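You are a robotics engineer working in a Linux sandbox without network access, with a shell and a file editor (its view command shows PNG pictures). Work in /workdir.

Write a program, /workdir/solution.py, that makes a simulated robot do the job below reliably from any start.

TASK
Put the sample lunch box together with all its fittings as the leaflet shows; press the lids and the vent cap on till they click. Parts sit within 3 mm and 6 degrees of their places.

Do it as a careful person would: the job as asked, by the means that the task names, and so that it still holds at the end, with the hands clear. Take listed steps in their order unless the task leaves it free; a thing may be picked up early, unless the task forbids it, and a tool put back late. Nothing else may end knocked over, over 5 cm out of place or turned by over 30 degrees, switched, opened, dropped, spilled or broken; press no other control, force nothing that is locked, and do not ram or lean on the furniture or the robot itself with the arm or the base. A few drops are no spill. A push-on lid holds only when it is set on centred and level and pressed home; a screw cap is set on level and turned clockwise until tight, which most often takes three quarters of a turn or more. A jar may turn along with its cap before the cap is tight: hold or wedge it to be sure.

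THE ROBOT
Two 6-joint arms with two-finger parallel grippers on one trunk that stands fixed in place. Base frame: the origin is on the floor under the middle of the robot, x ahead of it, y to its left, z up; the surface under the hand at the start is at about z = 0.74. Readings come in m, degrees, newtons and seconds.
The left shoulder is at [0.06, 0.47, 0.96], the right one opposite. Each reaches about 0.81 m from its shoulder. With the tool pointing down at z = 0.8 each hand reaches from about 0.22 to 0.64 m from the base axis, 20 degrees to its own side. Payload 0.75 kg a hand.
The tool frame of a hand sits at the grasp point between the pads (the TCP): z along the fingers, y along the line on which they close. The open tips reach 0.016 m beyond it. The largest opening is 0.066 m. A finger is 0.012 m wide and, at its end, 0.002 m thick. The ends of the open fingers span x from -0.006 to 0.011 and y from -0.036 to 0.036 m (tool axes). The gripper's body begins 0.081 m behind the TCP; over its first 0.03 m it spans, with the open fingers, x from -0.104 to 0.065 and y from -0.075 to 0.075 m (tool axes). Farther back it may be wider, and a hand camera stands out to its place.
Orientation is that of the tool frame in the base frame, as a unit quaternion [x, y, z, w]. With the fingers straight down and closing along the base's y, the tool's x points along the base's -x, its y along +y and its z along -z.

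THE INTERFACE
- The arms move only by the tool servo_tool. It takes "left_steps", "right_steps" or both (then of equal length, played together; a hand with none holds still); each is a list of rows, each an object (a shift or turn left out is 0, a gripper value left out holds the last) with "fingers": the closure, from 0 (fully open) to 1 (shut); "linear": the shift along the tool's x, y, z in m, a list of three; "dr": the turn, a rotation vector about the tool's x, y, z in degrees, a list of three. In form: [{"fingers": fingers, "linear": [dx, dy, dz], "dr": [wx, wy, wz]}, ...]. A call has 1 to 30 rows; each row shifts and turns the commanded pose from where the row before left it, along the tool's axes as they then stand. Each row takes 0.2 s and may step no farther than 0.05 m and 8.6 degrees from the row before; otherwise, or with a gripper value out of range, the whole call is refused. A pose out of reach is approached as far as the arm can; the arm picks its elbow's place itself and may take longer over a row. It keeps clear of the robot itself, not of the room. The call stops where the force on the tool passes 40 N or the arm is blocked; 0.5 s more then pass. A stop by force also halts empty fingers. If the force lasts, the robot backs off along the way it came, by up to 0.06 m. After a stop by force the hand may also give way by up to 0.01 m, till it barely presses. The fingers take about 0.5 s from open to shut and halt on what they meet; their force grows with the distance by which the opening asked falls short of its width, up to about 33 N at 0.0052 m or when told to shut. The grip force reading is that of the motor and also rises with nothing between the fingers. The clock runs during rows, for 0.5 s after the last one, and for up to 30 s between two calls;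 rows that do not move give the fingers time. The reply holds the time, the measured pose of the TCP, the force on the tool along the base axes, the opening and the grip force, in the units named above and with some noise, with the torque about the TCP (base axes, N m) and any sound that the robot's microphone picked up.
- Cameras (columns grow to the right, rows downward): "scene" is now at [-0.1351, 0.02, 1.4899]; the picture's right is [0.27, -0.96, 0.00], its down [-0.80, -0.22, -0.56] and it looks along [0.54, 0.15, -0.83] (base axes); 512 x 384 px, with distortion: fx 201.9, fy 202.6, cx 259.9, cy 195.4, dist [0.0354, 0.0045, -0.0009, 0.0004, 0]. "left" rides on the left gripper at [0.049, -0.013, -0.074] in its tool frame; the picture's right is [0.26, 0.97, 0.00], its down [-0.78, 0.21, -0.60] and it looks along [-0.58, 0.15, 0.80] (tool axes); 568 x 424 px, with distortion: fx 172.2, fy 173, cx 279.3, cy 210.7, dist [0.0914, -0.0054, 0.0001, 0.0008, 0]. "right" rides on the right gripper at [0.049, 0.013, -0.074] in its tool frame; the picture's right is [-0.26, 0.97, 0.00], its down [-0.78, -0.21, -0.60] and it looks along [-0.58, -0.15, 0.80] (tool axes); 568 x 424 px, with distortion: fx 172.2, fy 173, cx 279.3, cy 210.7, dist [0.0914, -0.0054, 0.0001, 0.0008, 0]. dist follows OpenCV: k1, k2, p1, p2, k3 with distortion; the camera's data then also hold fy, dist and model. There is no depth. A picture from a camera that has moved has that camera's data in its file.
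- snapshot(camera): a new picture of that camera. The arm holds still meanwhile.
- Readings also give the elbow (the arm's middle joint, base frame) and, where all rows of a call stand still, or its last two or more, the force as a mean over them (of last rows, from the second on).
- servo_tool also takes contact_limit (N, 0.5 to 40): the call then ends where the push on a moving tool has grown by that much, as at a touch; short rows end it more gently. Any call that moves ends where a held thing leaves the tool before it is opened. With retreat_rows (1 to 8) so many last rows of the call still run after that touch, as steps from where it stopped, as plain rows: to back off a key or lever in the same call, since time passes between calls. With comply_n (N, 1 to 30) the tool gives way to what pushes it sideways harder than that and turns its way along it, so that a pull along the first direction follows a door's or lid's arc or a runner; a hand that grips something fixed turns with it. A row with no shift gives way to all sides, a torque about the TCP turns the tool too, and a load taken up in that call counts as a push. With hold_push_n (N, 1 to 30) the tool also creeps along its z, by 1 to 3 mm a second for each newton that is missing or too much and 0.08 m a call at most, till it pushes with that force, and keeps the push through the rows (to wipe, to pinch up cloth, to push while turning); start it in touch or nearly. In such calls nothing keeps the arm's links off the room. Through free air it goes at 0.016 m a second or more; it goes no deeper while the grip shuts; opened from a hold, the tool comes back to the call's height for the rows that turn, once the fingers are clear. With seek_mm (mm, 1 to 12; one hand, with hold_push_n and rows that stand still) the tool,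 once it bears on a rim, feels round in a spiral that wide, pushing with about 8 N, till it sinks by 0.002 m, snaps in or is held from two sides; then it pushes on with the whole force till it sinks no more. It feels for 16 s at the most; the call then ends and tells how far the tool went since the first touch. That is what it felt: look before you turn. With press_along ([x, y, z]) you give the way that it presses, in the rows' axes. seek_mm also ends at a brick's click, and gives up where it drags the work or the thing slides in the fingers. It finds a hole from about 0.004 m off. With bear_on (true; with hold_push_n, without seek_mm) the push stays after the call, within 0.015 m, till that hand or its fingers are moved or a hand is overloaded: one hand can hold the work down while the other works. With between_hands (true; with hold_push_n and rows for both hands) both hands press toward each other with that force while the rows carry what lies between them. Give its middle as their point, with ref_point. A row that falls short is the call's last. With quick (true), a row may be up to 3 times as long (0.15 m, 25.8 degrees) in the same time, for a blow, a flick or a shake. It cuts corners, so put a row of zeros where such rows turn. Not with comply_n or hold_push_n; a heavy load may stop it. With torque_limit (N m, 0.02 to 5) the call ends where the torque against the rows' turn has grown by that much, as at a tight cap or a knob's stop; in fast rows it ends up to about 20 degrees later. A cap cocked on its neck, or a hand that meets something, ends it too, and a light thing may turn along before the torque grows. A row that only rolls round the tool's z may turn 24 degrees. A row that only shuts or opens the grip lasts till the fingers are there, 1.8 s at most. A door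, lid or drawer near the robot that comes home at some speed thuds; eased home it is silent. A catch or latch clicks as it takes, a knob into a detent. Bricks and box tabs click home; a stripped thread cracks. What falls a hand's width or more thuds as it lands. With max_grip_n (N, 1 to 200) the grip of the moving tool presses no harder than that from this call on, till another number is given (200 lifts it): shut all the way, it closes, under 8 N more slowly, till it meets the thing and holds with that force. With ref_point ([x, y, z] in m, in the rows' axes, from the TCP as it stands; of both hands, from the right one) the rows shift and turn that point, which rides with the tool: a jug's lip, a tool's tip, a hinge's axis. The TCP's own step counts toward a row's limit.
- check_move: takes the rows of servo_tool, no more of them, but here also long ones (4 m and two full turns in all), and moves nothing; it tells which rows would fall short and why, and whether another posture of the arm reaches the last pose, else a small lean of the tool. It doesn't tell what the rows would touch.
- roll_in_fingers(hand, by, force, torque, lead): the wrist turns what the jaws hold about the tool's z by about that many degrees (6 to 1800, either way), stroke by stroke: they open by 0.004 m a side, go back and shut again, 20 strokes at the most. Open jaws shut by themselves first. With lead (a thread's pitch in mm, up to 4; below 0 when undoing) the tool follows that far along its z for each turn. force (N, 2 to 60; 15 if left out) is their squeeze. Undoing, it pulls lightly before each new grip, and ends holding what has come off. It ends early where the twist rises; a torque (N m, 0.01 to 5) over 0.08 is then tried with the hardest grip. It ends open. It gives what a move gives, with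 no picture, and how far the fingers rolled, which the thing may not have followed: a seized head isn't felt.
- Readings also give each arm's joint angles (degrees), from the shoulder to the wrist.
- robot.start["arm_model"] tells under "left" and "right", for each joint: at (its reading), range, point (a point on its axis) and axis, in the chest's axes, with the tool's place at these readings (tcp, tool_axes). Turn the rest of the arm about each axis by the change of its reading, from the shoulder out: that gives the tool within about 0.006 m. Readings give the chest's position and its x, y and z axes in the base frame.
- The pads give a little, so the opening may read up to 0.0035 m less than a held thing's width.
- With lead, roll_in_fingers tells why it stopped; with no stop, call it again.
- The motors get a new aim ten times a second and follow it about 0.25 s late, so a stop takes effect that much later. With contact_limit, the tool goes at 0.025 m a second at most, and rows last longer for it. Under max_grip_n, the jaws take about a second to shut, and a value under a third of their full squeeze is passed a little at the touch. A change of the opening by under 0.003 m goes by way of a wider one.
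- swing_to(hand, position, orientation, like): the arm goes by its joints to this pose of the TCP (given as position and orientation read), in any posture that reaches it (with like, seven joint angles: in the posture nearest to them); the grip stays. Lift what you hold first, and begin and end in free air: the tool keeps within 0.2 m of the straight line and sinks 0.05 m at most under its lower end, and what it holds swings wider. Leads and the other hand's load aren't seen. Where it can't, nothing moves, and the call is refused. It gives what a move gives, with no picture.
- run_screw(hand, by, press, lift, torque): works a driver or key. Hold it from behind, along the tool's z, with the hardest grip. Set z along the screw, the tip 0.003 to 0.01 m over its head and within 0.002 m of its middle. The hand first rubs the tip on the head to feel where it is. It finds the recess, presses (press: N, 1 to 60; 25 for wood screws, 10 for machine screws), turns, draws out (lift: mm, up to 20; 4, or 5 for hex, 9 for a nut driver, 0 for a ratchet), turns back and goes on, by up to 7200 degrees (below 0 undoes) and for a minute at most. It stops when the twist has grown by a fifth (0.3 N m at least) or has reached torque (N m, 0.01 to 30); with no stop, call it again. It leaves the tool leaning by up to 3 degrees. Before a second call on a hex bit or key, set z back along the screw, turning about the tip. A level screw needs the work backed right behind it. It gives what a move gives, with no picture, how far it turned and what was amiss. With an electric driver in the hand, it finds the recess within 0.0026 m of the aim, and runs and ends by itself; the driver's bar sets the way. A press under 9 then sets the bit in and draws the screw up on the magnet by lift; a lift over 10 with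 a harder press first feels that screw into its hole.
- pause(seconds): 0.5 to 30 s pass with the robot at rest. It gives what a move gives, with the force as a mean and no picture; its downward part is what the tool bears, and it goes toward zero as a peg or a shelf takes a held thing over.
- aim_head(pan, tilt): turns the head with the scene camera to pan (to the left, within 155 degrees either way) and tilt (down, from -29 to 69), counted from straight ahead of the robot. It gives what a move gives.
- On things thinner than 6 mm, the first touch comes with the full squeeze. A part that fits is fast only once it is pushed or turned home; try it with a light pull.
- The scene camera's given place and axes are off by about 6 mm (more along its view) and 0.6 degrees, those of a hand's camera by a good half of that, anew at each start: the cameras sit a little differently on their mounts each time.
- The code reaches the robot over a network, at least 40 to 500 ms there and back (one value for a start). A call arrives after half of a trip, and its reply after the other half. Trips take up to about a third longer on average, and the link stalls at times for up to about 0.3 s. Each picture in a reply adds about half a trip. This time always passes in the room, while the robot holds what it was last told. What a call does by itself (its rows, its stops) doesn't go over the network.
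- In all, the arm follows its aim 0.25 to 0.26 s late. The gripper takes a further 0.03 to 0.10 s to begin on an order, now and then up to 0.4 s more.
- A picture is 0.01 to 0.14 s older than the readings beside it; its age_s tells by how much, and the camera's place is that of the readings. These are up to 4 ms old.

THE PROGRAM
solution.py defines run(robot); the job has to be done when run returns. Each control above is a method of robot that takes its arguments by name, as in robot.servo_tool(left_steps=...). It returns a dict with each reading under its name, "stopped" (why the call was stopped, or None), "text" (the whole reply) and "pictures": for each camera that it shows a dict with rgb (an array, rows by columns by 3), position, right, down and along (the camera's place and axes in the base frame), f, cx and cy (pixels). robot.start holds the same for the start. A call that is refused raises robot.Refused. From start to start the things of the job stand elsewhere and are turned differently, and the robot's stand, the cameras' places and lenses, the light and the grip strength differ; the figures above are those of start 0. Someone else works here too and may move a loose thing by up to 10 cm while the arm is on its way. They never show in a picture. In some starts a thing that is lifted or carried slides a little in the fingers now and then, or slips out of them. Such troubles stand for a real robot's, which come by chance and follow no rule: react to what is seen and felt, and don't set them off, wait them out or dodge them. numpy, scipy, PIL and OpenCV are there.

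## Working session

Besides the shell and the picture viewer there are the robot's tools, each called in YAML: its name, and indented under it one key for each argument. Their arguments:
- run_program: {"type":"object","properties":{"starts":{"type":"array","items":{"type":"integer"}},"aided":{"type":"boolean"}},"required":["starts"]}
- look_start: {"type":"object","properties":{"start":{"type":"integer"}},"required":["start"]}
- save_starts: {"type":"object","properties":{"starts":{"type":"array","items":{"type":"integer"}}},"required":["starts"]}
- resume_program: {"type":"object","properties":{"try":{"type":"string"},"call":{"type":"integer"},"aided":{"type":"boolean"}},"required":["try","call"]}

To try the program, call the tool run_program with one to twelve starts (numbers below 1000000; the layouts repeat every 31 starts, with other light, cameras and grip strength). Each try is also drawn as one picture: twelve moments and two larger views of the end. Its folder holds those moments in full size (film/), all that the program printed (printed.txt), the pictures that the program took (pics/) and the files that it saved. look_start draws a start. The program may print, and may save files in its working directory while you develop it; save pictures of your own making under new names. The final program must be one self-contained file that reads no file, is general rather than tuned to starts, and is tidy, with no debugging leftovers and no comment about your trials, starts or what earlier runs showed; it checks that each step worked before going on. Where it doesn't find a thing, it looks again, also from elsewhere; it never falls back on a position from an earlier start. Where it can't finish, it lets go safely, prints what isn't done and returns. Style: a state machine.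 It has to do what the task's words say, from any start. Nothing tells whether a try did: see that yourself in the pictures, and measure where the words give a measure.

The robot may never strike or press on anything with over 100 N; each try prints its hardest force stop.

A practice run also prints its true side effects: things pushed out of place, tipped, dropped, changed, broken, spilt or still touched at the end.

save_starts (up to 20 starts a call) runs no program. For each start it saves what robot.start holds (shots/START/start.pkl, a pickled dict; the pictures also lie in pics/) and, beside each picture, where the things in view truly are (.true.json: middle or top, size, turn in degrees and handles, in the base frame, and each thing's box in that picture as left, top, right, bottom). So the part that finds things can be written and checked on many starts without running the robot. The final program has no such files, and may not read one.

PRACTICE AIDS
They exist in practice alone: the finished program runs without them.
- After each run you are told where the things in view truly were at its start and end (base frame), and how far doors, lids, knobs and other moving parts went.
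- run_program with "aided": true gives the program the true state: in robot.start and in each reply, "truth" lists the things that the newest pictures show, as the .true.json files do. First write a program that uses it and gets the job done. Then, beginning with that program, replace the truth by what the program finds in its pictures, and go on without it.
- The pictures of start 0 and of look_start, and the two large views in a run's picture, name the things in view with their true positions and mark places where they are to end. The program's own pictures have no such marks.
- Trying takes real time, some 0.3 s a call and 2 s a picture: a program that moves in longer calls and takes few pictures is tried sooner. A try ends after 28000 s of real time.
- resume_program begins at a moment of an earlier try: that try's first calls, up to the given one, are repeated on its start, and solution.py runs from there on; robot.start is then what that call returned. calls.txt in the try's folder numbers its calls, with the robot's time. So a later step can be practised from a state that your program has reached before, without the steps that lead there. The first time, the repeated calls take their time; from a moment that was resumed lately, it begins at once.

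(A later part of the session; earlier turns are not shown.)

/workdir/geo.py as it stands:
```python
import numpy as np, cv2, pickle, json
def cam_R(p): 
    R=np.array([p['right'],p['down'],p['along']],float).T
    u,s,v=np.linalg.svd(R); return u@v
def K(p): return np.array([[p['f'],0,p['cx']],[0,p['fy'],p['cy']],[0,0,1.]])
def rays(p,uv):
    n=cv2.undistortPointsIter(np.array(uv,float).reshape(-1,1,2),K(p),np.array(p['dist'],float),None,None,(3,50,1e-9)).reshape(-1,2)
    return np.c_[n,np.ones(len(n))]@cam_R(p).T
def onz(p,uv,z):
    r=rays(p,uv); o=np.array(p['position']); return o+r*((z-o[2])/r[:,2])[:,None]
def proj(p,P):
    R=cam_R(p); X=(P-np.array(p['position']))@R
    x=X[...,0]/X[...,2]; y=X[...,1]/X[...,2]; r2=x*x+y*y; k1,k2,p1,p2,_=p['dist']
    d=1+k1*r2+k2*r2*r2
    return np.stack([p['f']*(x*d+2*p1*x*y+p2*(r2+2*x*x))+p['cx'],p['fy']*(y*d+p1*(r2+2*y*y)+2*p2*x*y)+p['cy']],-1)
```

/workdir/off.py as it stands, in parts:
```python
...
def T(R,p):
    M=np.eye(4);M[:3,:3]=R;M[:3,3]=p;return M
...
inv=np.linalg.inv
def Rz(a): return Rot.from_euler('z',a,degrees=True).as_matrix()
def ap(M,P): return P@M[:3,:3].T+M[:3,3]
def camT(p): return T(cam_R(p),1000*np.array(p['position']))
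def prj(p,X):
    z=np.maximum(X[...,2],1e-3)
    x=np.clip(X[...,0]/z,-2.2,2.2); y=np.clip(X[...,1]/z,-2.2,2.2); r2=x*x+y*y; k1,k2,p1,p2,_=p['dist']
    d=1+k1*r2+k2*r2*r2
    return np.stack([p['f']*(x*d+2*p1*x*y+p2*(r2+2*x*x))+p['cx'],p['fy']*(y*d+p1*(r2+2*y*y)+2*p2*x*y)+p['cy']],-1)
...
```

View /workdir/v/a.png

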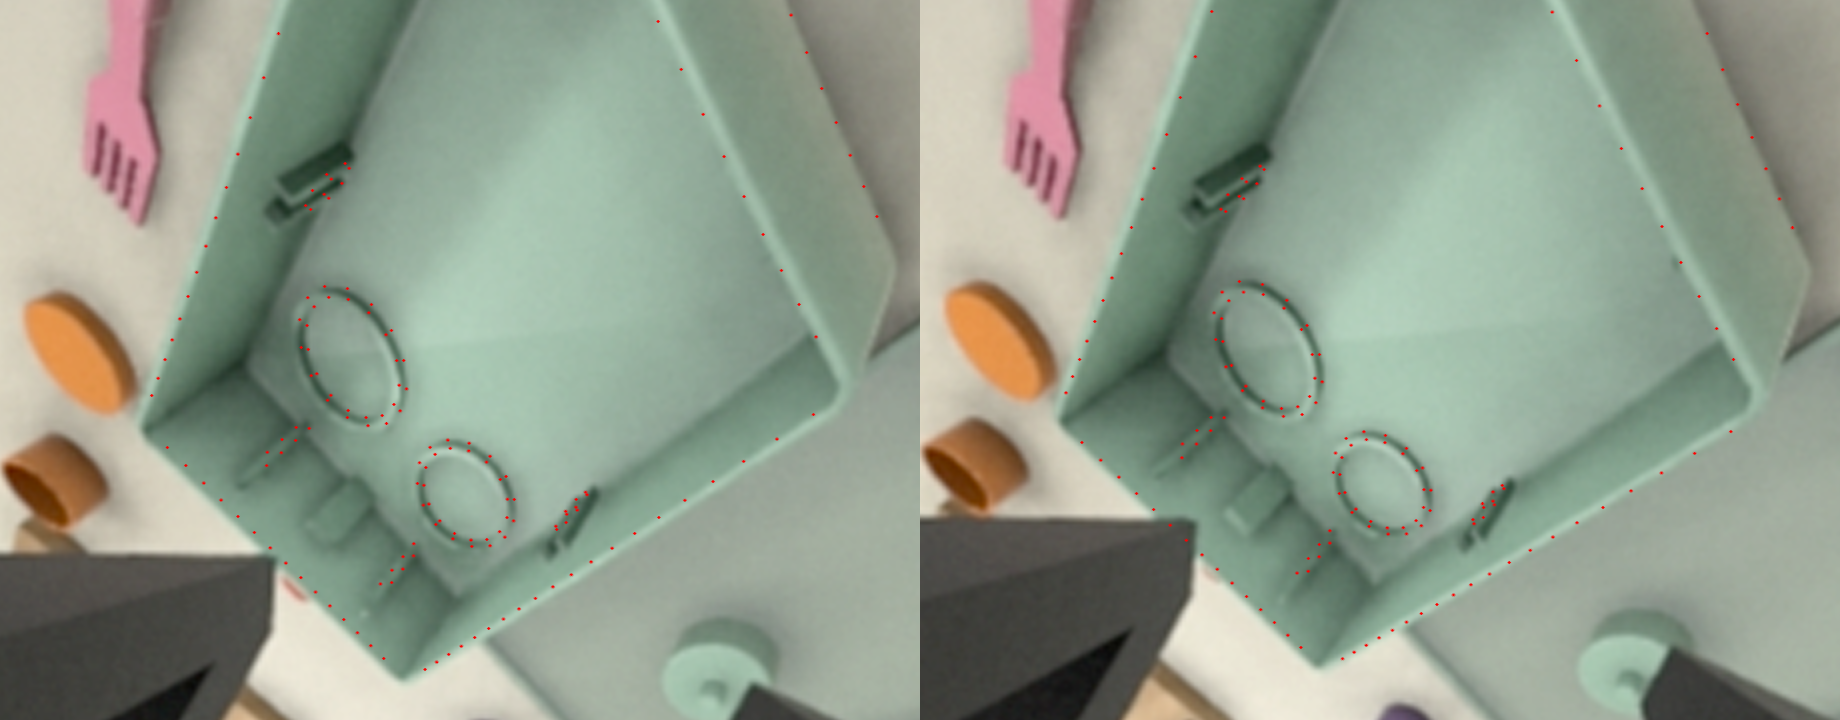

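```bash
cd /workdir; python3 - <<'E'
from off import *
L=pickle.load(open('runs/006_start3/log.pkl','rb'))
ims=[]
for i in (0,2,4,5):
    e=L[i];p=e['pic']; print(e['last']['left_grip_width'])
    im=p['rgb'][...,::-1]; im=np.clip(255*(im/np.percentile(im,99.7))**0.5,0,255).astype(np.uint8)
    im=cv2.resize(im,None,fx=1.6,fy=1.6,interpolation=cv2.INTER_CUBIC)
    for x in range(0,568,50): cv2.line(im,(int(x*1.6),0),(int(x*1.6),700),(0,160,255),1); cv2.putText(im,str(x),(int(x*1.6),170),0,0.45,(0,0,255))
    for y in range(0,424,50): cv2.line(im,(0,int(y*1.6)),(1000,int(y*1.6)),(0,160,255),1); cv2.putText(im,str(y),(0,int(y*1.6)),0,0.45,(0,0,255))
    ims.append(im[155:])
print([e['last']['left_grip_width'] for e in L[:6]],[e['last']['left_grip_force'] for e in L[:6]])
cv2.imwrite('v/a.png',np.vstack([np.hstack(ims[:2]),np.hstack(ims[2:])]))
E
```

```text
0.066
0.033
0.006
0.0
[0.066, 0.05, 0.033, 0.017, 0.006, 0.0] [0.1, 0.1, 0.1, 0.0, 0.0, 24.7]
```

View /workdir/v/a.png

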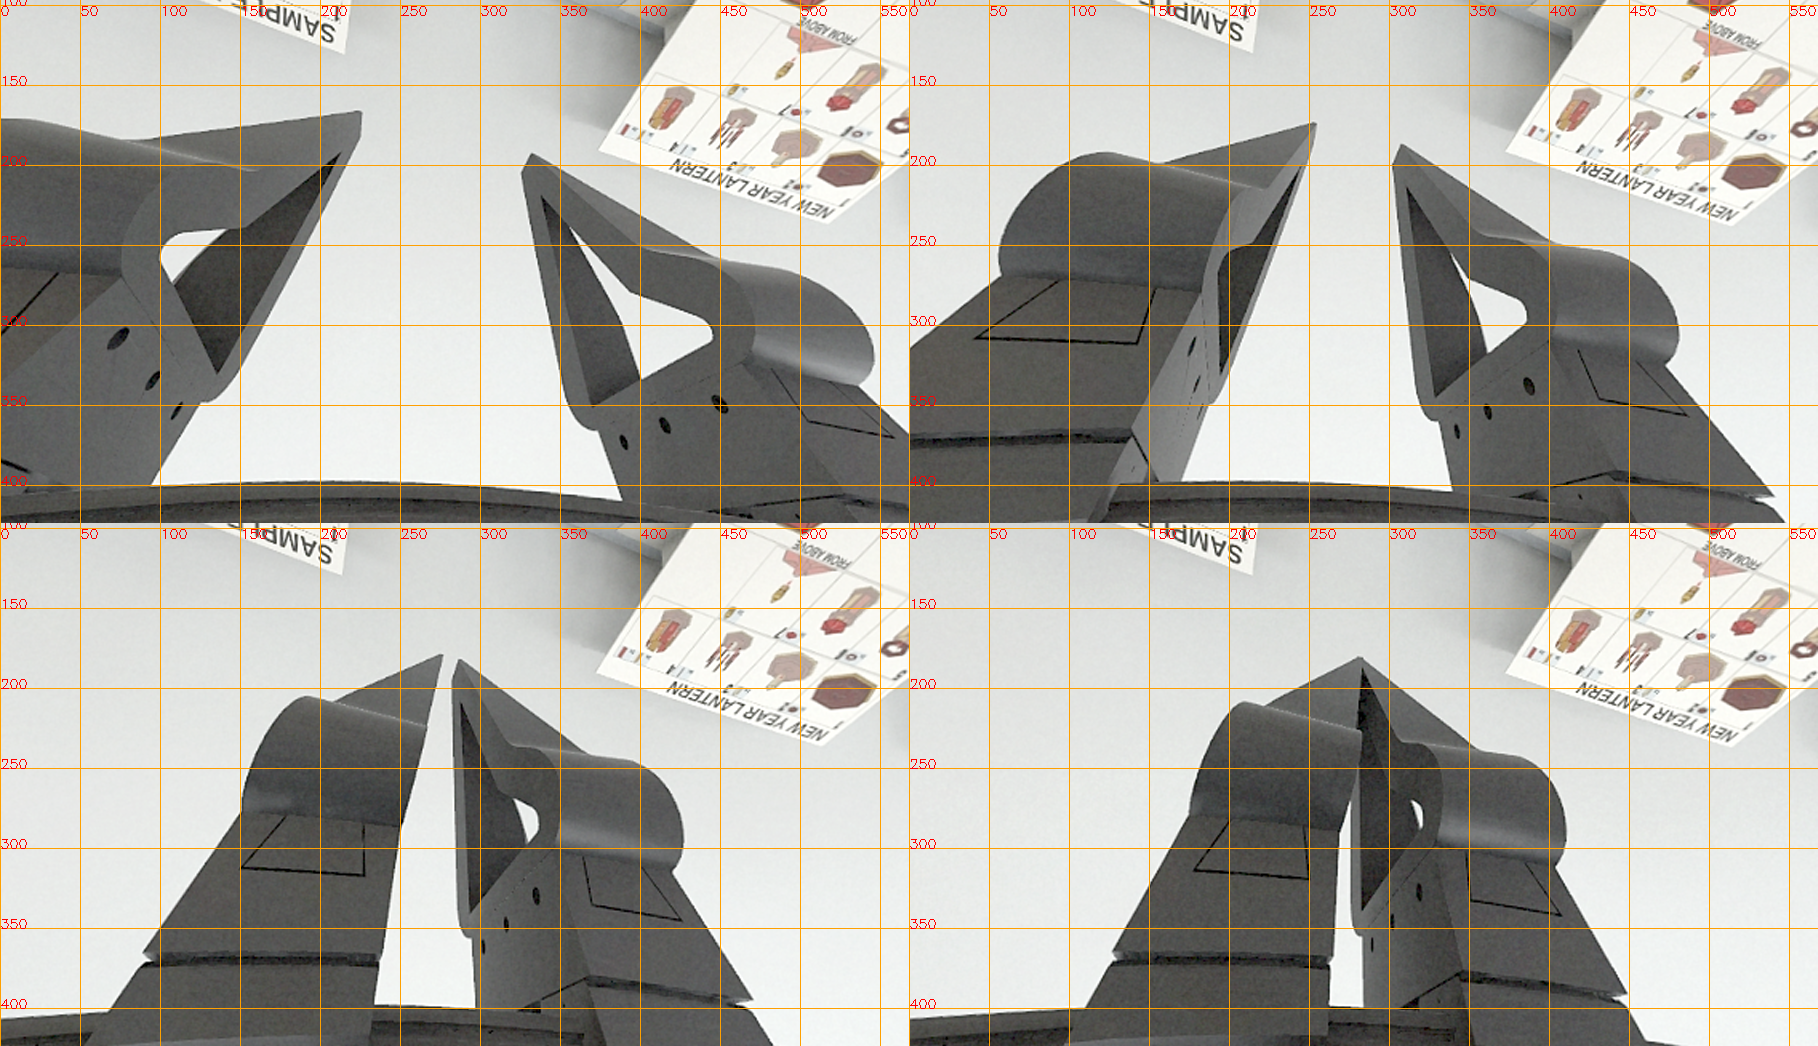

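```bash
cd /workdir; cat > fitfing.py <<'E'
from off import *
np.set_printoptions(precision=1,suppress=True,linewidth=170)
L=pickle.load(open('runs/006_start3/log.pkl','rb')); p=L[0]['pic']
def mount(h):
    s=1 if h=='left' else -1
    R=np.array([[0.256*s,0.967,0],[0,0,0],[-0.577,0.153*s,0.802]]);R[1]=np.cross(R[2],R[0]);u,_,v=np.linalg.svd(R.T)
    return T(u@v,[48.5,-12.7*s,-74.2])
obs={'A':[(-1,66,225,166),(-1,33,254,173),(-1,6,276,178),(1,66,331,193),(1,33,307,187)],
'B':[(-1,66,225,184),(1,66,326,205),(1,33,302,199),(1,6,282,195)],
'C':[(-1,66,140,338),(1,66,352,352),(1,33,319,350),(1,6,285,345)],
'D':[(-1,66,78,185),(-1,33,158,199),(-1,6,208,208),(1,66,447,259),(1,33,400,248),(1,6,366,240)],
'D0':[(-1,66,158,204),(1,66,398,251),(1,33,355,244),(-1,6,266,223)],
'holetip':[(-1,66,212,191),(1,66,338,218),(1,33,311,213),(1,6,287,208)],
'holeback':[(-1,66,135,331),(1,66,370,351),(1,33,329,346),(1,6,293,341)],
'holefront':[(-1,66,153,239),(1,66,394,279),(1,33,350,271)],
'neck_out':[(-1,33,57,268),(-1,6,151,277),(1,66,536,337),(1,33,473,325),(1,6,421,313)],
'neck_in':[(-1,66,77,270),(-1,33,183,280),(-1,6,249,286),(1,66,468,322),(1,33,400,311),(1,6,344,301)],
'base_out':[(-1,6,89,365),(1,33,540,407),(1,6,470,395),(-1,0,127,365),(1,0,448,392)],
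'base_in':[(-1,33,140,366),(-1,6,236,368),(1,33,440,391),(1,6,367,379)],
'screw':[(-1,66,95,335),(1,66,415,363),(1,33,361,354),(1,6,316,347)]}
names=list(obs)
def f(x):
    M=mount('left');M[:3,3]+=x[:3];M=inv(M);o=[x[:3]*0.1]
    for k,n in enumerate(names):
        a,d,z=x[3+3*k:6+3*k]
        for s,w,u,v in obs[n]: o.append(prj(p,ap(M,np.array([a,s*(w/2+d),z])))-[u,v])
    return np.concatenate(o)
if __name__=='__main__':
  r=least_squares(f,np.zeros(3+3*len(names)));print(r.x[:3],np.std(r.fun))
  for k,n in enumerate(names): print(n,r.x[3+3*k:6+3*k])
E
python3 fitfing.py
```

```text
[-0.  -1.1 -0. ] 1.3307156483040663
A [ 1.3  0.8 23.6]
B [-6.8 -0.5 19.5]
C [-39.    9.8 -46.8]
D [ 13.   23.7 -31.7]
D0 [ 12.1   6.1 -32.5]
holetip [-4.3  2.2  3.6]
holeback [-23.2   7.1 -50.3]
holefront [  4.3   5.8 -38.4]
neck_out [ 12.7  26.8 -53.7]
neck_in [ 13.3   7.6 -54. ]
base_out [ 12.7  26.  -65.9]
base_in [ 12.1   7.8 -65.9]
screw [ -6.6   7.9 -56.7]
```

```bash
cd /workdir; cat > cols.py <<'E'
from off import *
import json,collections
np.set_printoptions(precision=2,suppress=True,linewidth=170)
D=collections.defaultdict(list)
def smp(p,P):
    uv=prj(p,ap(inv(camT(p)),np.array(P,float).reshape(-1,3))).astype(np.float32)
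    return cv2.remap(p['rgb'].astype(np.float32),uv[None,:,0],uv[None,:,1],cv2.INTER_LINEAR)[0]
A=pickle.load(open('v/arm.pkl','rb'))
for run in ('006_start10','006_start3','006_start41'):
  L=pickle.load(open(f'runs/{run}/log.pkl','rb'))
  for h in('left','right'):
    D=collections.defaultdict(list)
    for i,e in enumerate(L):
        if e['tag']!='box' or e['h']!=h: continue
        p=dict(e['pic']);C=A[run,i][0];p.update(position=C[:3,3]/1000,right=C[:3,0],down=C[:3,1],along=C[:3,2])
        G=np.array([[x,y,740] for x in range(260,640,10) for y in range(-250,300,10)],float);G=G[ap(inv(C),G)[:,2]>50]
        g=smp(p,G);g=g[g.mean(1)>0.6*np.percentile(g.mean(1),90)];tab=np.median(g,0);D['table'].append(tab)
        for t in e['truth']:
            P=1000*np.array(t['centre']);P[2]=1000*t['foot_top_z'][1]
            if t['name']=='sample lunch box':P[2]=743
            if t['name']=='lunch box lid':P[2]=750;P[1]+=50
            if t['name']=='cutlery rest':P+=Rz(t['yaw'])@[82,0,0]
            if 'thick' in t['name']:P+=Rz(t['yaw'])@[-30,0,0]
            if 'short' in t['name'] or 'sauce' in t['name']:P[2]-=10
            c=smp(p,P)[0]/tab
            if c.max()>0.35: D[t['name']].append(c)
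    print(run,h,'table',np.median(D['table'],0),np.std(D['table'],0))
    print('   ',' '.join(f"{k[:3]}{k[-4:]}{np.median(v,0)}" for k,v in sorted(D.items()) if k!='table' and not k.endswith('numeral') and len(v)>2))
E
python3 cols.py
```

```text
006_start10 left table [117.21 118.35 103.88] [10.97  8.53  8.03]
    cutrest[1.28 1.33 1.42] divlder[0.82 0.66 0.51] groider[1.25 1.29 1.39] lun lid[0.79 0.85 0.85] ora lid[1.26 0.68 0.29] ora pot[0.74 0.4  0.19] pur lid[0.78 0.61 1.11] pur pot[0.47 0.37 0.64] sam box[0.75 0.95 0.92] shoider[0.67 0.54 0.15] thifork[1.15 0.76 0.95] thipoon[0.66 0.93 1.42] ven cap[1.05 0.3  0.3 ] yuasign[1.14 0.59 0.65]
006_start10 right table [101.23 104.13  93.6 ] [8.69 6.21 6.1 ]
    cutrest[1.33 1.37 1.47] divlder[0.92 0.78 0.66] groider[1.32 1.34 1.48] lun lid[0.74 0.85 0.82] ora lid[1.25 0.69 0.37] ora pot[0.8  0.44 0.24] pur lid[0.72 0.54 1.03] pur pot[0.44 0.34 0.61] sam box[0.78 1.   0.98] shoider[0.69 0.54 0.18] thifork[1.23 0.74 0.96] thipoon[0.51 0.89 1.37] ven cap[1.03 0.26 0.26] yelpane[0.81 0.67 0.52]
006_start3 left table [103.14  99.52  89.56] [7.19 5.66 5.28]
    cutrest[1.26 1.33 1.43] divlder[0.87 0.73 0.62] groider[0.69 0.71 0.75] lun lid[0.74 0.82 0.82] ora lid[1.25 0.68 0.27] ora pot[0.67 0.44 0.19] pur lid[0.67 0.54 0.97] pur pot[0.64 0.82 0.79] sam box[0.72 0.93 0.89] shoider[1.07 0.96 0.48] thifork[1.15 0.71 0.91] thipoon[0.54 0.91 1.36] ven cap[1.05 0.26 0.24]
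006_start3 right table [97.21 96.09 85.35] [11.2   7.24  6.6 ]
    cutrest[1.22 1.2  1.31] divlder[1.04 0.89 0.79] groider[0.56 0.7  0.67] lun lid[0.79 0.88 0.86] ora pot[0.48 0.28 0.2 ] pur lid[0.68 0.5  0.98] pur pot[0.28 0.2  0.42] sam box[0.81 1.03 0.99] shoider[0.72 0.58 0.23] thifork[1.39 0.87 1.09] thipoon[0.57 0.89 1.35] ven cap[1.08 0.24 0.22] yelpane[1.07 0.87 0.74] yuasign[0.85 0.28 0.27]
006_start41 left table [121.5  113.25  95.34] [11.64  8.45  7.59]
    cutrest[1.27 1.35 1.41] divlder[0.84 0.7  0.59] groider[1.32 1.38 1.47] lun lid[0.77 0.88 0.87] ora lid[1.22 0.67 0.27] ora pot[0.84 0.46 0.19] pur lid[0.71 0.56 1.03] pur pot[0.48 0.38 0.66] sam box[0.71 0.93 0.9 ] thifork[1.21 0.71 0.92] thipoon[0.53 0.85 1.34] ven cap[1.   0.27 0.26] yuasign[1.14 0.61 0.67]
006_start41 right table [108.85 102.52  87.41] [6.9  4.8  4.36]
    cutrest[1.31 1.42 1.49] divlder[0.99 0.86 0.73] groider[1.34 1.44 1.54] lun lid[0.74 0.84 0.83] ora lid[1.23 0.7  0.31] ora pot[0.63 0.31 0.13] pur lid[0.68 0.53 1.01] pur pot[0.47 0.36 0.63] sam box[0.75 0.99 0.96] shoider[0.65 0.54 0.19] thifork[1.3  0.87 1.08] thipoon[0.48 0.79 1.19] ven cap[0.97 0.22 0.2 ] yelpane[0.94 0.82 0.63]
```

```bash
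cd /workdir; cat > src/a_geometry.py <<'E'
"""Puts the sample lunch box together as its leaflet shows.

Lengths are in mm and angles in degrees; a pose is a 4x4 matrix. The arms read their
poses only roughly, so each one is first calibrated with its own camera, and every grasp
and every placing is then guided by fitting the outlines of the parts to its pictures.
"""
import itertools
from collections import namedtuple

import cv2
import numpy as np
from scipy.ndimage import gaussian_filter1d
from scipy.optimize import least_squares
from scipy.spatial import ConvexHull
from scipy.spatial.transform import Rotation

# ---------------------------------------------------------------- geometry

TABLE = 740.0
X, Y, Z = np.eye(3)
norm = np.linalg.norm


def unit(vectors):
    vectors = np.asarray(vectors, float)
    return vectors / (norm(vectors, axis=-1, keepdims=True) + 1e-12)


def wrap(angle):
    return (angle + 180) % 360 - 180


def turn(vector):
    """The rotation matrix of a rotation vector."""
    return cv2.Rodrigues(np.radians(np.asarray(vector, float)))[0]


def turn_vector(rotation):
    return Rotation.from_matrix(rotation).as_rotvec(degrees=True)


def pose_of(rotation, position):
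    pose = np.eye(4)
    pose[:3, :3], pose[:3, 3] = rotation, position
    return pose


def shift(x=0.0, y=0.0, z=0.0):
    return pose_of(np.eye(3), (x, y, z))


def spin(axis, angle):
    return pose_of(turn(axis * angle), 0)


def inverse(pose):
    return pose_of(pose[:3, :3].T, -pose[:3, :3].T @ pose[:3, 3])


def carry(pose, points):
    return np.asarray(points, float) @ pose[:3, :3].T + pose[:3, 3]


def from_twist(twist):
    return pose_of(turn(twist[3:]), twist[:3])


def to_twist(pose):
    return np.r_[pose[:3, 3], turn_vector(pose[:3, :3])]


def apart(a, b):
    """The distance and the angle between two poses."""
    twist = to_twist(inverse(a) @ b)
    return norm(twist[:3]), norm(twist[3:])


def between(a, b, share):
    return a @ from_twist(share * to_twist(inverse(a) @ b))


def heading(vector):
    return np.degrees(np.arctan2(vector[1], vector[0]))


def angle_between(a, b):
    return np.degrees(np.arccos(np.clip((unit(a) * unit(b)).sum(-1), -1, 1)))


def on_table(x, y, yaw=0.0):
    return pose_of(turn(Z * yaw), (x, y, TABLE))


def cross_matrix(v):
    return np.array([[0, -v[2], v[1]], [v[2], 0, -v[0]], [-v[1], v[0], 0]])


def adjoint(pose):
    """Maps a small twist in the frame `pose` to the same motion in its parent frame."""
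    rotation = pose[:3, :3]
    lever = np.radians(cross_matrix(pose[:3, 3]) @ rotation)
    return np.block([[rotation, lever], [np.zeros((3, 3)), rotation]])


def spread(*sigmas):
    return np.diag(np.square(sigmas, dtype=float))
E
cat > src/b_shapes.py <<'E'


# ---------------------------------------------------------------- shapes

class Solid:
    """A convex piece of a thing."""

    def __init__(self, corners):
        self.corners = np.array(corners, float)
        self.hull = ConvexHull(self.corners)
        planes = np.unique(self.hull.equations.round(6), axis=0)
        self.normals, self.offsets = planes[:, :3], planes[:, 3]

    def gap(self, points):
        """How far points lie outside (below zero: inside)."""
        return (points @ self.normals.T + self.offsets).max(-1)

    def crossing(self, eye, points):
        """Where the rays from the eye enter and leave, with 1 at the points."""
        slope = (points - eye) @ self.normals.T
        slope[abs(slope) < 1e-9] = 1e-9
        at = -(self.normals @ eye + self.offsets + 0.1) / slope
        return np.where(slope < 0, at, 0).max(1), np.where(slope > 0, at, np.inf).min(1)

    def edges(self, pitch):
        """Samples along the edges: point, tangent and the normals of both faces."""
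        rows, planes = [], self.hull.equations[:, :3]
        for face, others in enumerate(self.hull.neighbors):
            for corner, other in enumerate(others):
                if other > face and planes[face] @ planes[other] < 0.9999:
                    a, b = self.corners[np.delete(self.hull.simplices[face], corner)]
                    rows.append(edge(a, b, planes[face], planes[other], pitch))
        return np.concatenate(rows)


def edge(a, b, first, second, pitch):
    a, b = np.array(a, float), np.array(b, float)
    count = max(1, round(norm(b - a) / pitch))
    return np.array([[a + (b - a) * (i + 0.5) / count, unit(b - a), first, second] for i in range(count)])


def ring(centre, radius, count, level=Z, side=1):
    """Samples of a level circular edge whose wall faces outward (side 1) or inward (-1)."""
    radials = [turn(Z * 360 * i / count) @ X for i in range(count)]
    return np.array([[centre + radius * out, np.cross(Z, out), level, side * out] for out in radials])


def block(xs, ys, zs):
    return Solid(list(itertools.product(xs, ys, zs)))


def drum(*levels, sides=32, middle=0.0, stretch=1.0):
    """A solid of revolution through the given (radius, height) levels."""
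    angles = np.arange(sides) * 2 * np.pi / sides
    return Solid([(middle + stretch * r * np.cos(a), r * np.sin(a), z) for r, z in levels for a in angles])


COLOUR_EDGE, BRIGHT_EDGE, DARK_EDGE, ANY_EDGE = range(4)
Outline = namedtuple("Outline", "points tangents inward kinds")


class Shape:
    """A thing's solids and the edges by which it is recognised."""

    def __init__(self, colour, solids, edges=None, pitch=2.0):
        self.colour, self.solids = colour, solids
        edges = np.concatenate([solid.edges(pitch) for solid in solids] if edges is None else edges)
        points, first, second = edges[:, 0], edges[:, 2], edges[:, 3]
        free = np.ones(len(edges), bool)
        for a, b in ((first, second), (second, first)):
            along_face = unit(a * (a * b).sum(1, keepdims=True) - b)
            free &= (self.gap(points + 0.3 * a + 0.1 * along_face) > 0)
        self.edges = edges[free]
        self.corners = np.concatenate([solid.corners for solid in solids])
        self.middle = (self.corners.min(0) + self.corners.max(0)) / 2
        self.radius = norm(self.corners - self.middle, axis=1).max()

    def gap(self, points):
        return np.min([solid.gap(points) for solid in self.solids], axis=0)

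    def cover(self, eye, points):
        """Which points this shape hides from the eye, and which it stands behind."""
        front, back = np.zeros((2, len(points)), bool)
        for solid in self.solids:
            enter, leave = solid.crossing(eye, points)
            front |= (enter < leave) & (enter < 1)
            back |= (enter < leave) & (enter >= 1)
        return front, back

    def outline(self, eye, up):
        """The edges that show from the eye, each with the kind of contrast to expect."""
        points, tangents, first, second = self.edges.transpose(1, 0, 2)
        sight = unit(eye - points)
        facing_first, facing_second = (first * sight).sum(1), (second * sight).sum(1)
        border = (facing_first > 0) != (facing_second > 0)
        crease = (np.minimum(facing_first, facing_second) > 0.2) & (abs((first - second) @ up) > 0.6)
        swap = np.where(border, facing_second > 0, second @ up > first @ up)[:, None]
        face, other = np.where(swap, second, first), np.where(swap, first, second)
        inward = np.where(border[:, None], -unit(face + other), unit(face * (face * other).sum(1, keepdims=True) - other))
        keep = np.flatnonzero(border | crease)
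        hidden, backed = self.cover(eye, points[keep])
        lit, outer = (face @ up > 0.7)[keep], border[keep] & ~backed
        if self.colour == "black":
            kinds, usable = np.full(len(keep), DARK_EDGE), outer
        elif self.colour == "white":
            kinds, usable = np.where(lit, BRIGHT_EDGE, ANY_EDGE), lit | outer
        else:
            kinds, usable = np.where(outer, COLOUR_EDGE, BRIGHT_EDGE), lit | outer
        usable = usable & ~hidden
        keep = keep[usable]
        return Outline(points[keep], tangents[keep], inward[keep], kinds[usable])
E
cat > src/d_vision.py <<'E'


# ---------------------------------------------------------------- pictures

# Colours as shares of the table top's red, green and blue, which takes out a camera's cast.
COLOURS = {name: np.array(value, np.float32) for name, value in {
    "table": (1.0, 1.0, 1.0), "white": (1.28, 1.34, 1.44), "wood": (0.88, 0.73, 0.60),
    "green": (0.75, 0.97, 0.94), "orange": (1.25, 0.68, 0.29), "purple": (0.70, 0.54, 1.02),
    "yellow": (0.68, 0.56, 0.19), "pink": (1.22, 0.75, 0.96), "blue": (0.54, 0.88, 1.35),
    "red": (1.04, 0.26, 0.25), "black": (0.25, 0.26, 0.28)}.items()}

Fit = namedtuple("Fit", "pose support count covariance")


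def sample(image, pixels, method=cv2.INTER_LINEAR):
    """The image's values at an array of (column, row) places."""
    grid = np.asarray(pixels, np.float32)
    flat = grid.reshape(-1, grid.shape[-2], 2)
    values = cv2.remap(image, flat[..., 0], flat[..., 1], method, borderMode=cv2.BORDER_REPLICATE)
    return values.reshape(grid.shape[:-1] + image.shape[2:])


def off_colour(rgb, colour):
    """What is left of pixels when every shade of one colour is taken out."""
    colour = unit(colour).astype(np.float32)
    return norm(rgb - (rgb @ colour)[..., None] * colour, axis=-1)


class View:
    """One picture with its lens, its camera's pose and what stands in its way."""

    def __init__(self, picture, pose, tint=None):
        self.pose = pose
        self.focal = np.array([picture["f"], picture.get("fy", picture["f"])])
        self.centre = np.array([picture["cx"], picture["cy"]])
        self.distortion = np.array(picture.get("dist", np.zeros(5)), float)
        raw = np.asarray(picture["rgb"], np.float32)
        self.size = np.array(raw.shape[1::-1])
        self.masked = np.zeros(raw.shape[:2], np.uint8)
        self.tint = self.table_tint(raw) if tint is None else tint
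        self.rgb = raw / self.tint

    def table_tint(self, raw):
        grid = np.stack(np.meshgrid(np.arange(280, 680, 6), np.arange(-300, 340, 6), TABLE), -1).reshape(-1, 3)
        pixels = self.pixels(grid)
        values = sample(cv2.blur(raw, (3, 3)), pixels[self.shows(pixels)])
        values = values[values.mean(1) > 0.7 * np.percentile(values.mean(1), 80)]
        for limit in (6, 3, 2):
            values = values[angle_between(values, np.median(values, axis=0)) < limit]
        return np.median(values, axis=0)

    def project(self, points):
        """The pixels of points given in the camera's frame."""
        flat = np.clip(points[..., :2] / np.maximum(points[..., 2:], 1e-3), -2.2, 2.2)
        x, y = flat[..., 0], flat[..., 1]
        k1, k2, p1, p2, _ = self.distortion
        r2 = x * x + y * y
        gain = 1 + r2 * (k1 + k2 * r2) + 2 * (p1 * y + p2 * x)
        return np.stack([x * gain + p2 * r2, y * gain + p1 * r2], -1) * self.focal + self.centre

    def pixels(self, points):
        return self.project(carry(inverse(self.pose), points))

    def rays(self, pixels):
        lens = np.array([[self.focal[0], 0, self.centre[0]], [0, self.focal[1], self.centre[1]], [0, 0, 1]])
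        pixels = np.asarray(pixels, float).reshape(-1, 1, 2)
        flat = cv2.undistortPointsIter(pixels, lens, self.distortion, None, None, (3, 30, 1e-6))[:, 0]
        return np.c_[flat, np.ones(len(flat))] @ self.pose[:3, :3].T

    def on_level(self, pixels, height):
        rays, eye = self.rays(pixels), self.pose[:3, 3]
        return eye + rays * ((height - eye[2]) / np.minimum(rays[:, 2], -1e-3))[:, None]

    def shows(self, pixels):
        inside = ((pixels > 3) & (pixels < self.size - 4)).all(-1)
        whole = np.clip(pixels, 0, self.size - 1).round().astype(int)
        return inside & (self.masked[whole[..., 1], whole[..., 0]] == 0)

    def silhouette(self, shape, pose, grow=0):
        mask = np.zeros_like(self.masked)
        for solid in shape.solids:
            points = carry(inverse(self.pose) @ pose, solid.corners)
            flat = (points[:, :2] / np.maximum(points[:, 2:], 3)).astype(np.float32)
            rim = cv2.convexHull(flat)[:, 0]
            rim = np.concatenate(np.linspace(rim, np.roll(rim, -1, 0), 8, endpoint=False, axis=1))
            cv2.fillPoly(mask, [self.project(np.c_[rim, np.ones(len(rim))]).round().astype(np.int32)], 1)
        return cv2.dilate(mask, np.ones((2 * grow + 1,) * 2, np.uint8)) if grow else mask


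class Matcher:
    """Fits a shape's pose to the edges in one view."""

    def __init__(self, view, shape, others=()):
        self.view, self.shape = view, shape
        self.others = others
        self.colour = COLOURS[shape.colour]

    def visible(self, pose):
        """The outline's points that show, with their pixels, outward normals and kinds."""
        view, eye = self.view, self.view.pose[:3, 3]
        outline = self.shape.outline(carry(inverse(pose), eye), pose[2, :3])
        points = carry(pose, outline.points)
        pixels = view.pixels(points)
        along = view.pixels(points + 0.1 * outline.tangents @ pose[:3, :3].T) - pixels
        inward = view.pixels(points + 0.1 * outline.inward @ pose[:3, :3].T) - pixels
        normals = unit(along[:, ::-1] * (1, -1))
        normals *= -np.sign((normals * inward).sum(1, keepdims=True))
        keep = view.shows(pixels)
        for shape, place in self.others:
            back = inverse(place)
            for reach in (-1.5, 1.5):
                beside = points[keep] + reach * outline.inward[keep] @ pose[:3, :3].T
                keep[keep] = ~shape.cover(carry(back, eye), carry(back, beside))[0]
        keep = np.flatnonzero(keep)
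        cells = np.c_[pixels[keep] // 2.5, normals[keep].round()]
        keep = keep[np.unique(cells, axis=0, return_index=True)[1]]
        return outline.points[keep], pixels[keep], normals[keep], outline.kinds[keep]

    def edge_offsets(self, pixels, normals, kinds, reach):
        """How far along each normal the picture's edge lies, and how clear it is (0 to 1)."""
        steps = np.arange(-reach - 2, reach + 2.1, 0.5)
        sideways = normals[:, ::-1] * (1, -1)
        line = pixels[:, None] + steps[:, None] * normals[:, None]
        profile = np.mean([sample(self.view.rgb, line + k * sideways[:, None], cv2.INTER_CUBIC)
                           for k in (-1.5, -0.5, 0.5, 1.5)], axis=0)
        slope = 2 * gaussian_filter1d(profile, 1.3, axis=1, order=1)
        foreign = 2 * gaussian_filter1d(off_colour(profile, self.colour), 1.5, axis=1, order=1)
        vivid = off_colour(np.ones(3, np.float32), self.colour)
        response = np.choose(kinds[:, None], [foreign / (0.02 + 0.1 * vivid), -slope.mean(2) / 0.07,
                                              slope.mean(2) / 0.1, norm(slope, axis=2) / 0.12])
        peaks = np.zeros_like(response)
        middle = response[:, 1:-1]
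        peaks[:, 1:-1] = np.where((middle >= response[:, :-2]) & (middle > response[:, 2:]), middle.clip(0), 0)
        peaks *= abs(steps) <= reach
        best = (peaks * np.exp(-(steps / reach) ** 2)).argmax(1).clip(1, len(steps) - 2)
        rows = np.arange(len(pixels))
        before, at, after = (response[rows, best + k] for k in (-1, 0, 1))
        offsets = steps[best] + 0.5 * np.clip(0.5 * (before - after) / (before - 2 * at + after - 1e-9), -1, 1)
        return offsets, np.clip(1.5 * peaks[rows, best] - 0.3, 0, 1)

    def jacobian(self, pose, points, normals):
        seen = inverse(self.view.pose) @ pose
        base = self.view.project(carry(seen, points))
        moved = [self.view.project(carry(seen @ from_twist(0.01 * step), points)) for step in np.eye(6)]
        return np.stack([((pixels - base) * normals).sum(1) / 0.01 for pixels in moved], 1)

    def search(self, guess, covariance, tries=4):
        """Likely poses within the covariance, by a random search from coarse to fine."""
        points, pixels, normals, kinds = self.visible(guess)
        if len(points) < 8:
            return []
        jacobian = self.jacobian(guess, points, normals)
        doubt = np.sqrt(np.median(((jacobian @ covariance) * jacobian).sum(1)))
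        random = np.random.default_rng(0)
        chosen = random.permutation(len(points))[:140]
        low = np.maximum(pixels.min(0) - 4 * doubt - 10, 0).astype(int)
        high = np.minimum(pixels.max(0) + 4 * doubt + 10, self.view.size).astype(int)
        points, normals, kinds = points[chosen], normals[chosen], kinds[chosen]
        window = np.s_[low[1]:high[1], low[0]:high[0]]
        rgb = cv2.GaussianBlur(self.view.rgb[window], (0, 0), 0.7)
        vivid = off_colour(unit(np.ones(3)), self.colour)
        foreign = np.minimum(off_colour(rgb, self.colour) / (norm(rgb, axis=2) + 0.05) / max(vivid, 0.1), 1)
        layers = np.dstack([foreign, 2.5 * np.log(rgb.mean(2) + 0.2)]).astype(np.float32)
        clear = 1.0 - self.view.masked[window].astype(np.float32)
        seen, root = inverse(self.view.pose) @ guess, np.linalg.cholesky(covariance)
        draws = random.normal(size=(1200, 6)) * 1.2
        for blur in np.geomspace(np.clip(0.6 * doubt, 1.2, 7), 0.9, 5):
            weight = cv2.GaussianBlur(clear, (0, 0), blur)[..., None] + 1e-3
            soft = cv2.GaussianBlur(layers * clear[..., None], (0, 0), blur) / weight
            slopes = np.stack([cv2.Sobel(soft, -1, 1, 0), cv2.Sobel(soft, -1, 0, 1)], -1) * (np.hypot(blur, 1) / 8)
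            slopes *= clear[..., None, None] / (norm(slopes, axis=-1, keepdims=True) + 0.12)
            slopes[[0, -1]] = slopes[:, [0, -1]] = 0
            twists = draws @ root.T
            turned = points @ Rotation.from_rotvec(twists[:, 3:], degrees=True).as_matrix().transpose(0, 2, 1)
            spots = self.view.project(carry(seen, turned + twists[:, None, :3])).round().astype(int)
            spots = np.clip(spots - low, 0, high - low - 1)
            rise = (slopes[spots[..., 1], spots[..., 0], np.minimum(kinds, 1)] * normals).sum(-1)
            rise = np.where(kinds == ANY_EDGE, abs(rise), np.where(kinds == BRIGHT_EDGE, -rise, rise))
            best = draws[np.argsort(0.003 * (draws ** 2).sum(1) - rise.clip(-0.1).mean(1))[:30]]
            draws = np.r_[best, best[random.integers(0, 30, 450)]
                          + random.multivariate_normal(np.zeros(6), 0.4 * np.cov(best.T), 450)]
        return [guess @ from_twist(root @ draw) for draw in best[:5 * tries:5]]

    def refine(self, pose, guess, covariance, reaches=(3.5, 2.5, 1.5)):
        """The pose near `pose` that best suits both the edges and the guess."""
        stiffness = np.linalg.inv(covariance)
        for reach in reaches:
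            points, pixels, normals, kinds = self.visible(pose)
            if len(points) < 8:
                return Fit(guess, 0.0, 0, covariance)
            offsets, clearness = self.edge_offsets(pixels, normals, kinds, reach)
            jacobian, strayed = self.jacobian(pose, points, normals), to_twist(inverse(guess) @ pose)
            trust = clearness * np.where(kinds == BRIGHT_EDGE, 0.6, 1) / (0.3 + 0.003 * len(points))
            step = np.zeros(6)
            for scale in np.geomspace(reach, max(0.2 * reach, 0.45), 6):
                weights = trust / (1 + ((offsets - jacobian @ step) / scale) ** 2) ** 2
                information = jacobian.T @ (jacobian * weights[:, None]) + stiffness
                step = np.linalg.solve(information, jacobian.T @ (weights * offsets) - stiffness @ strayed)
            pose = pose @ from_twist(step)
        agreement = np.minimum(2 * clearness, 1) * np.exp(-0.5 * ((offsets - jacobian @ step) / 0.7) ** 2)
        return Fit(pose, agreement.mean(), len(points), np.linalg.inv(information))

    def fit(self, guess, covariance):
        stiffness = np.linalg.inv(covariance)

        def merit(fit):
            strayed = to_twist(inverse(guess) @ fit.pose)
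            return fit.support - 0.004 * strayed @ stiffness @ strayed

        starts = [guess] + self.search(guess, covariance, 2)
        return max((self.refine(start, guess, covariance) for start in starts), key=merit)
E
cat > src/c_parts.py <<'E'


# ---------------------------------------------------------------- the kit

def box_shape(half_x=95.0, half_y=63.0, top=62.0, wall=3.0, foot=1.0, seat_x=51.7, seat_y=29.5,
              seat_inner=18.8, seat_outer=21.75, seat_top=7.5):
    solids = [block((-half_x, half_x), (-half_y, half_y), (foot, 3))]
    edges = []
    for side in (-1, 1):
        solids += [block((-half_x, half_x), (side * half_y, side * (half_y - wall)), (foot, top)),
                   block((side * half_x, side * (half_x - wall)), (-half_y, half_y), (foot, top))]
        for out, half, along in ((side * Y, half_y, X * (half_x - 7)), (side * X, half_x, Y * (half_y - 7))):
            for middle, first, second in ((out * half + Z * top, Z, out), (out * (half - wall) + Z * top, Z, -out),
                                          (out * half + Z * foot, -Z, out)):
                edges.append(edge(middle - along, middle + along, first, second, 2.5))
        seat = np.array([seat_x, side * seat_y, seat_top])
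        edges += [ring(seat, seat_inner, 30, side=-1), ring(seat, seat_outer, 30)]
    return Shape("green", solids, edges)
E
cat > core.py <<'E'
import glob,pickle
for f in sorted(glob.glob('/workdir/src/[a-y]_*.py')): exec(compile(open(f).read(),f,'exec'))
np.set_printoptions(precision=1,suppress=True,linewidth=170)
def camT(p):
    u,_,v=np.linalg.svd(np.array([p['right'],p['down'],p['along']],float).T); return pose_of(u@v,1000*np.array(p['position']))
def truthT(e,name):
    t=[t for t in e['truth'] if t['name']==name]
    return on_table(1000*t[0]['centre'][0],1000*t[0]['centre'][1],t[0]['yaw']) if t else None
def draw(view,items,scale=2,crop=None):
    im=view.rgb[...,::-1]*np.array([.92,1,1.04]); im=np.clip(255*(im/1.55)**0.8,0,255).astype(np.uint8)
    im=cv2.resize(im,None,fx=scale,fy=scale,interpolation=cv2.INTER_CUBIC); allp=[]
    for it in items:
        pts,px,n,k=Matcher(view,it[0],it[2] if len(it)>2 else ()).visible(it[1]); allp.append(px)
        for u,kk in zip((px+.5)*scale-.5,k): cv2.circle(im,tuple(np.round(u*16).astype(int)),14,[(0,0,255),(255,0,0),(0,255,255),(255,0,255)][kk],-1,cv2.LINE_AA,4)
    if crop:
        px=np.concatenate(allp) if allp else np.zeros((0,2)); c=(px.min(0)+px.max(0))/2*scale if len(px) else view.size*scale/2
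        im=cv2.getRectSubPix(im,crop,(float(int(c[0])),float(int(c[1]))))
    return im
def tile(ims,c,f='/workdir/v/a.png'):
    ims=list(ims)
    while len(ims)%c: ims.append(ims[0]*0)
    cv2.imwrite(f,np.vstack([np.hstack(ims[i:i+c]) for i in range(0,len(ims),c)]))
E
cat > fitarm.py <<'E'
from core import *
out={};BOX=box_shape()
for run in ('006_start10','006_start3','006_start41'):
  L=pickle.load(open(f'runs/{run}/log.pkl','rb'))
  for i,e in enumerate(L):
    if e['tag'] not in('box','small'): continue
    p=e['pic'];C=camT(p);v=View(p,C);v.masked=cv2.dilate((cv2.blur(v.rgb.mean(2),(5,5))<0.33).astype(np.uint8),np.ones((9,9)))
    B=truthT(e,'sample lunch box');A=adjoint(inverse(B)@C)
    f=Matcher(v,BOX).fit(B,A@spread(7,7,7,3,3,3)@A.T)
    Ct=B@inverse(f.pose)@C
    out[run,i]=(Ct,f)
    if run=='006_start10' and e['h']=='left' or f.support<0.5: print(run,e['h'][0],e['tag'],i,round(f.support,2),f.count,Ct[:3,3]-C[:3,3],to_twist(Ct@inverse(C))[3:],np.sqrt(np.diag(f.covariance)).round(2).tolist())
pickle.dump({k:(a,tuple(b)) for k,(a,b) in out.items()},open('v/arm.pkl','wb'))
E
time python3 fitarm.py
```

```text
006_start10 l box 6 0.75 386 [-2.2  1.4 -3.2] [-1.2  2.7  1.8] [0.18, 0.28, 0.43, 0.28, 0.62, 0.15]
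006_start10 l box 7 0.79 327 [-3.6  4.2 -0.6] [-2.6  1.4  2.6] [0.29, 0.32, 0.43, 0.45, 0.34, 0.17]
006_start10 l box 8 0.68 323 [-2.7 -1.3 -2.5] [-1.6  2.5  1.2] [0.15, 0.28, 0.23, 0.34, 0.46, 0.11]
006_start10 l box 9 0.81 296 [-1.9  2.9 -1.1] [-2.9  2.3  2.1] [0.45, 0.37, 0.47, 0.45, 0.48, 0.16]
006_start10 l box 10 0.7 288 [-4.2  4.8  1.7] [-4.1  0.8  2.3] [0.66, 0.41, 0.55, 0.45, 0.45, 0.28]
006_start10 l box 11 0.64 369 [-1.4 -0.2  1.3] [-2.6  1.7  2.8] [0.38, 0.45, 0.4, 0.5, 0.21, 0.18]
006_start10 l box 12 0.68 350 [3.5 4.5 4.6] [-2.8  4.6  2.1] [0.73, 0.37, 0.47, 0.33, 0.37, 0.24]
006_start10 l box 13 0.66 322 [1.7 4.2 0.1] [-3.   2.9  1.5] [0.75, 0.46, 0.45, 0.34, 0.4, 0.4]
006_start10 l box 14 0.8 325 [2.6 0.5 2.1] [-2.9  2.8  1.9] [0.44, 0.18, 0.32, 0.27, 0.36, 0.22]
006_start10 l box 15 0.64 410 [-0.3 -1.9  0.9] [-1.9  2.3  2.1] [0.2, 0.74, 0.53, 0.33, 0.36, 0.25]
006_start10 l box 16 0.64 428 [ 3.1 -1.3  5.2] [-3.   0.9  2.4] [0.42, 0.39, 0.39, 0.53, 0.23, 0.18]
006_start10 l small 17 0.64 430 [ 2.7 -1.2  5.4] [-3.   0.7  2.4] [0.41, 0.39, 0.39, 0.53, 0.22, 0.19]
006_start10 l small 18 0.63 406 [ 2.7 -1.2  5.4] [-3.   0.8  2.4] [0.43, 0.44, 0.4, 0.59, 0.23, 0.2]
006_start10 l small 19 0.63 433 [ 2.5 -1.6  5.3] [-3.   0.7  2.5] [0.41, 0.39, 0.38, 0.53, 0.21, 0.18]
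006_start10 l small 20 0.63 427 [ 3.1 -1.7  5.4] [-3.   0.8  2.5] [0.41, 0.42, 0.37, 0.57, 0.21, 0.18]
006_start10 l small 21 0.62 438 [ 2.9 -1.5  5.3] [-3.   0.8  2.5] [0.42, 0.4, 0.36, 0.55, 0.21, 0.18]
006_start10 l small 22 0.63 425 [ 3.3 -1.6  5.2] [-2.9  0.9  2.5] [0.41, 0.39, 0.37, 0.52, 0.21, 0.18]
006_start10 l small 23 0.63 431 [ 3.3 -1.6  5.2] [-3.   0.9  2.5] [0.42, 0.4, 0.39, 0.53, 0.21, 0.18]
006_start10 l small 24 0.64 442 [ 2.1 -1.5  5.3] [-3.   0.6  2.5] [0.43, 0.4, 0.4, 0.54, 0.22, 0.18]
006_start10 l small 25 0.65 411 [ 2.5 -1.6  5.3] [-2.9  0.6  2.4] [0.42, 0.39, 0.38, 0.53, 0.22, 0.18]
006_start10 l box 26 0.75 346 [ 4.9 -1.8  5.5] [-2.8  1.4  2.3] [0.24, 0.29, 0.38, 0.37, 0.32, 0.19]
006_start10 l box 27 0.68 354 [ 7.3 -1.1  6.3] [-2.4  1.1  3. ] [0.41, 0.33, 0.44, 0.37, 0.29, 0.13]
006_start10 l box 28 0.69 417 [ 6.8 -0.7  5. ] [-2.8  1.2  2.1] [0.24, 0.31, 0.31, 0.44, 0.26, 0.11]
006_start10 l box 29 0.64 405 [ 6.4 -0.9  4.9] [-2.1  2.5  1.3] [0.2, 0.29, 0.26, 0.26, 0.52, 0.21]
006_start10 l box 30 0.79 412 [11.5 -0.2  8.5] [-1.8  2.4  2.7] [0.22, 0.1, 0.36, 0.14, 0.31, 0.09]
006_start10 l box 31 0.73 442 [6.8 3.3 4.4] [-3.   1.2  1.8] [0.18, 0.3, 0.29, 0.42, 0.28, 0.12]
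006_start10 l box 32 0.77 364 [7.9 3.4 5.4] [-2.7  2.2  1.6] [0.17, 0.29, 0.3, 0.35, 0.39, 0.12]
006_start10 l box 33 0.79 369 [6.6 5.2 4.7] [-2.9  1.8  1.8] [0.19, 0.34, 0.35, 0.45, 0.36, 0.12]
006_start10 l box 34 0.81 295 [8.2 8.1 4.2] [-2.6  1.9  2.5] [0.15, 0.31, 0.35, 0.35, 0.27, 0.16]
006_start10 l box 35 0.83 340 [6.3 7.3 3.9] [-2.9  1.5  2.3] [0.19, 0.34, 0.41, 0.43, 0.36, 0.13]
006_start10 l box 36 0.72 342 [10.8  5.2  7.6] [-1.5  3.5  3.1] [0.24, 0.2, 0.35, 0.27, 0.37, 0.18]
real	0m46.832s
user	0m44.475s
sys	0m2.394s
```

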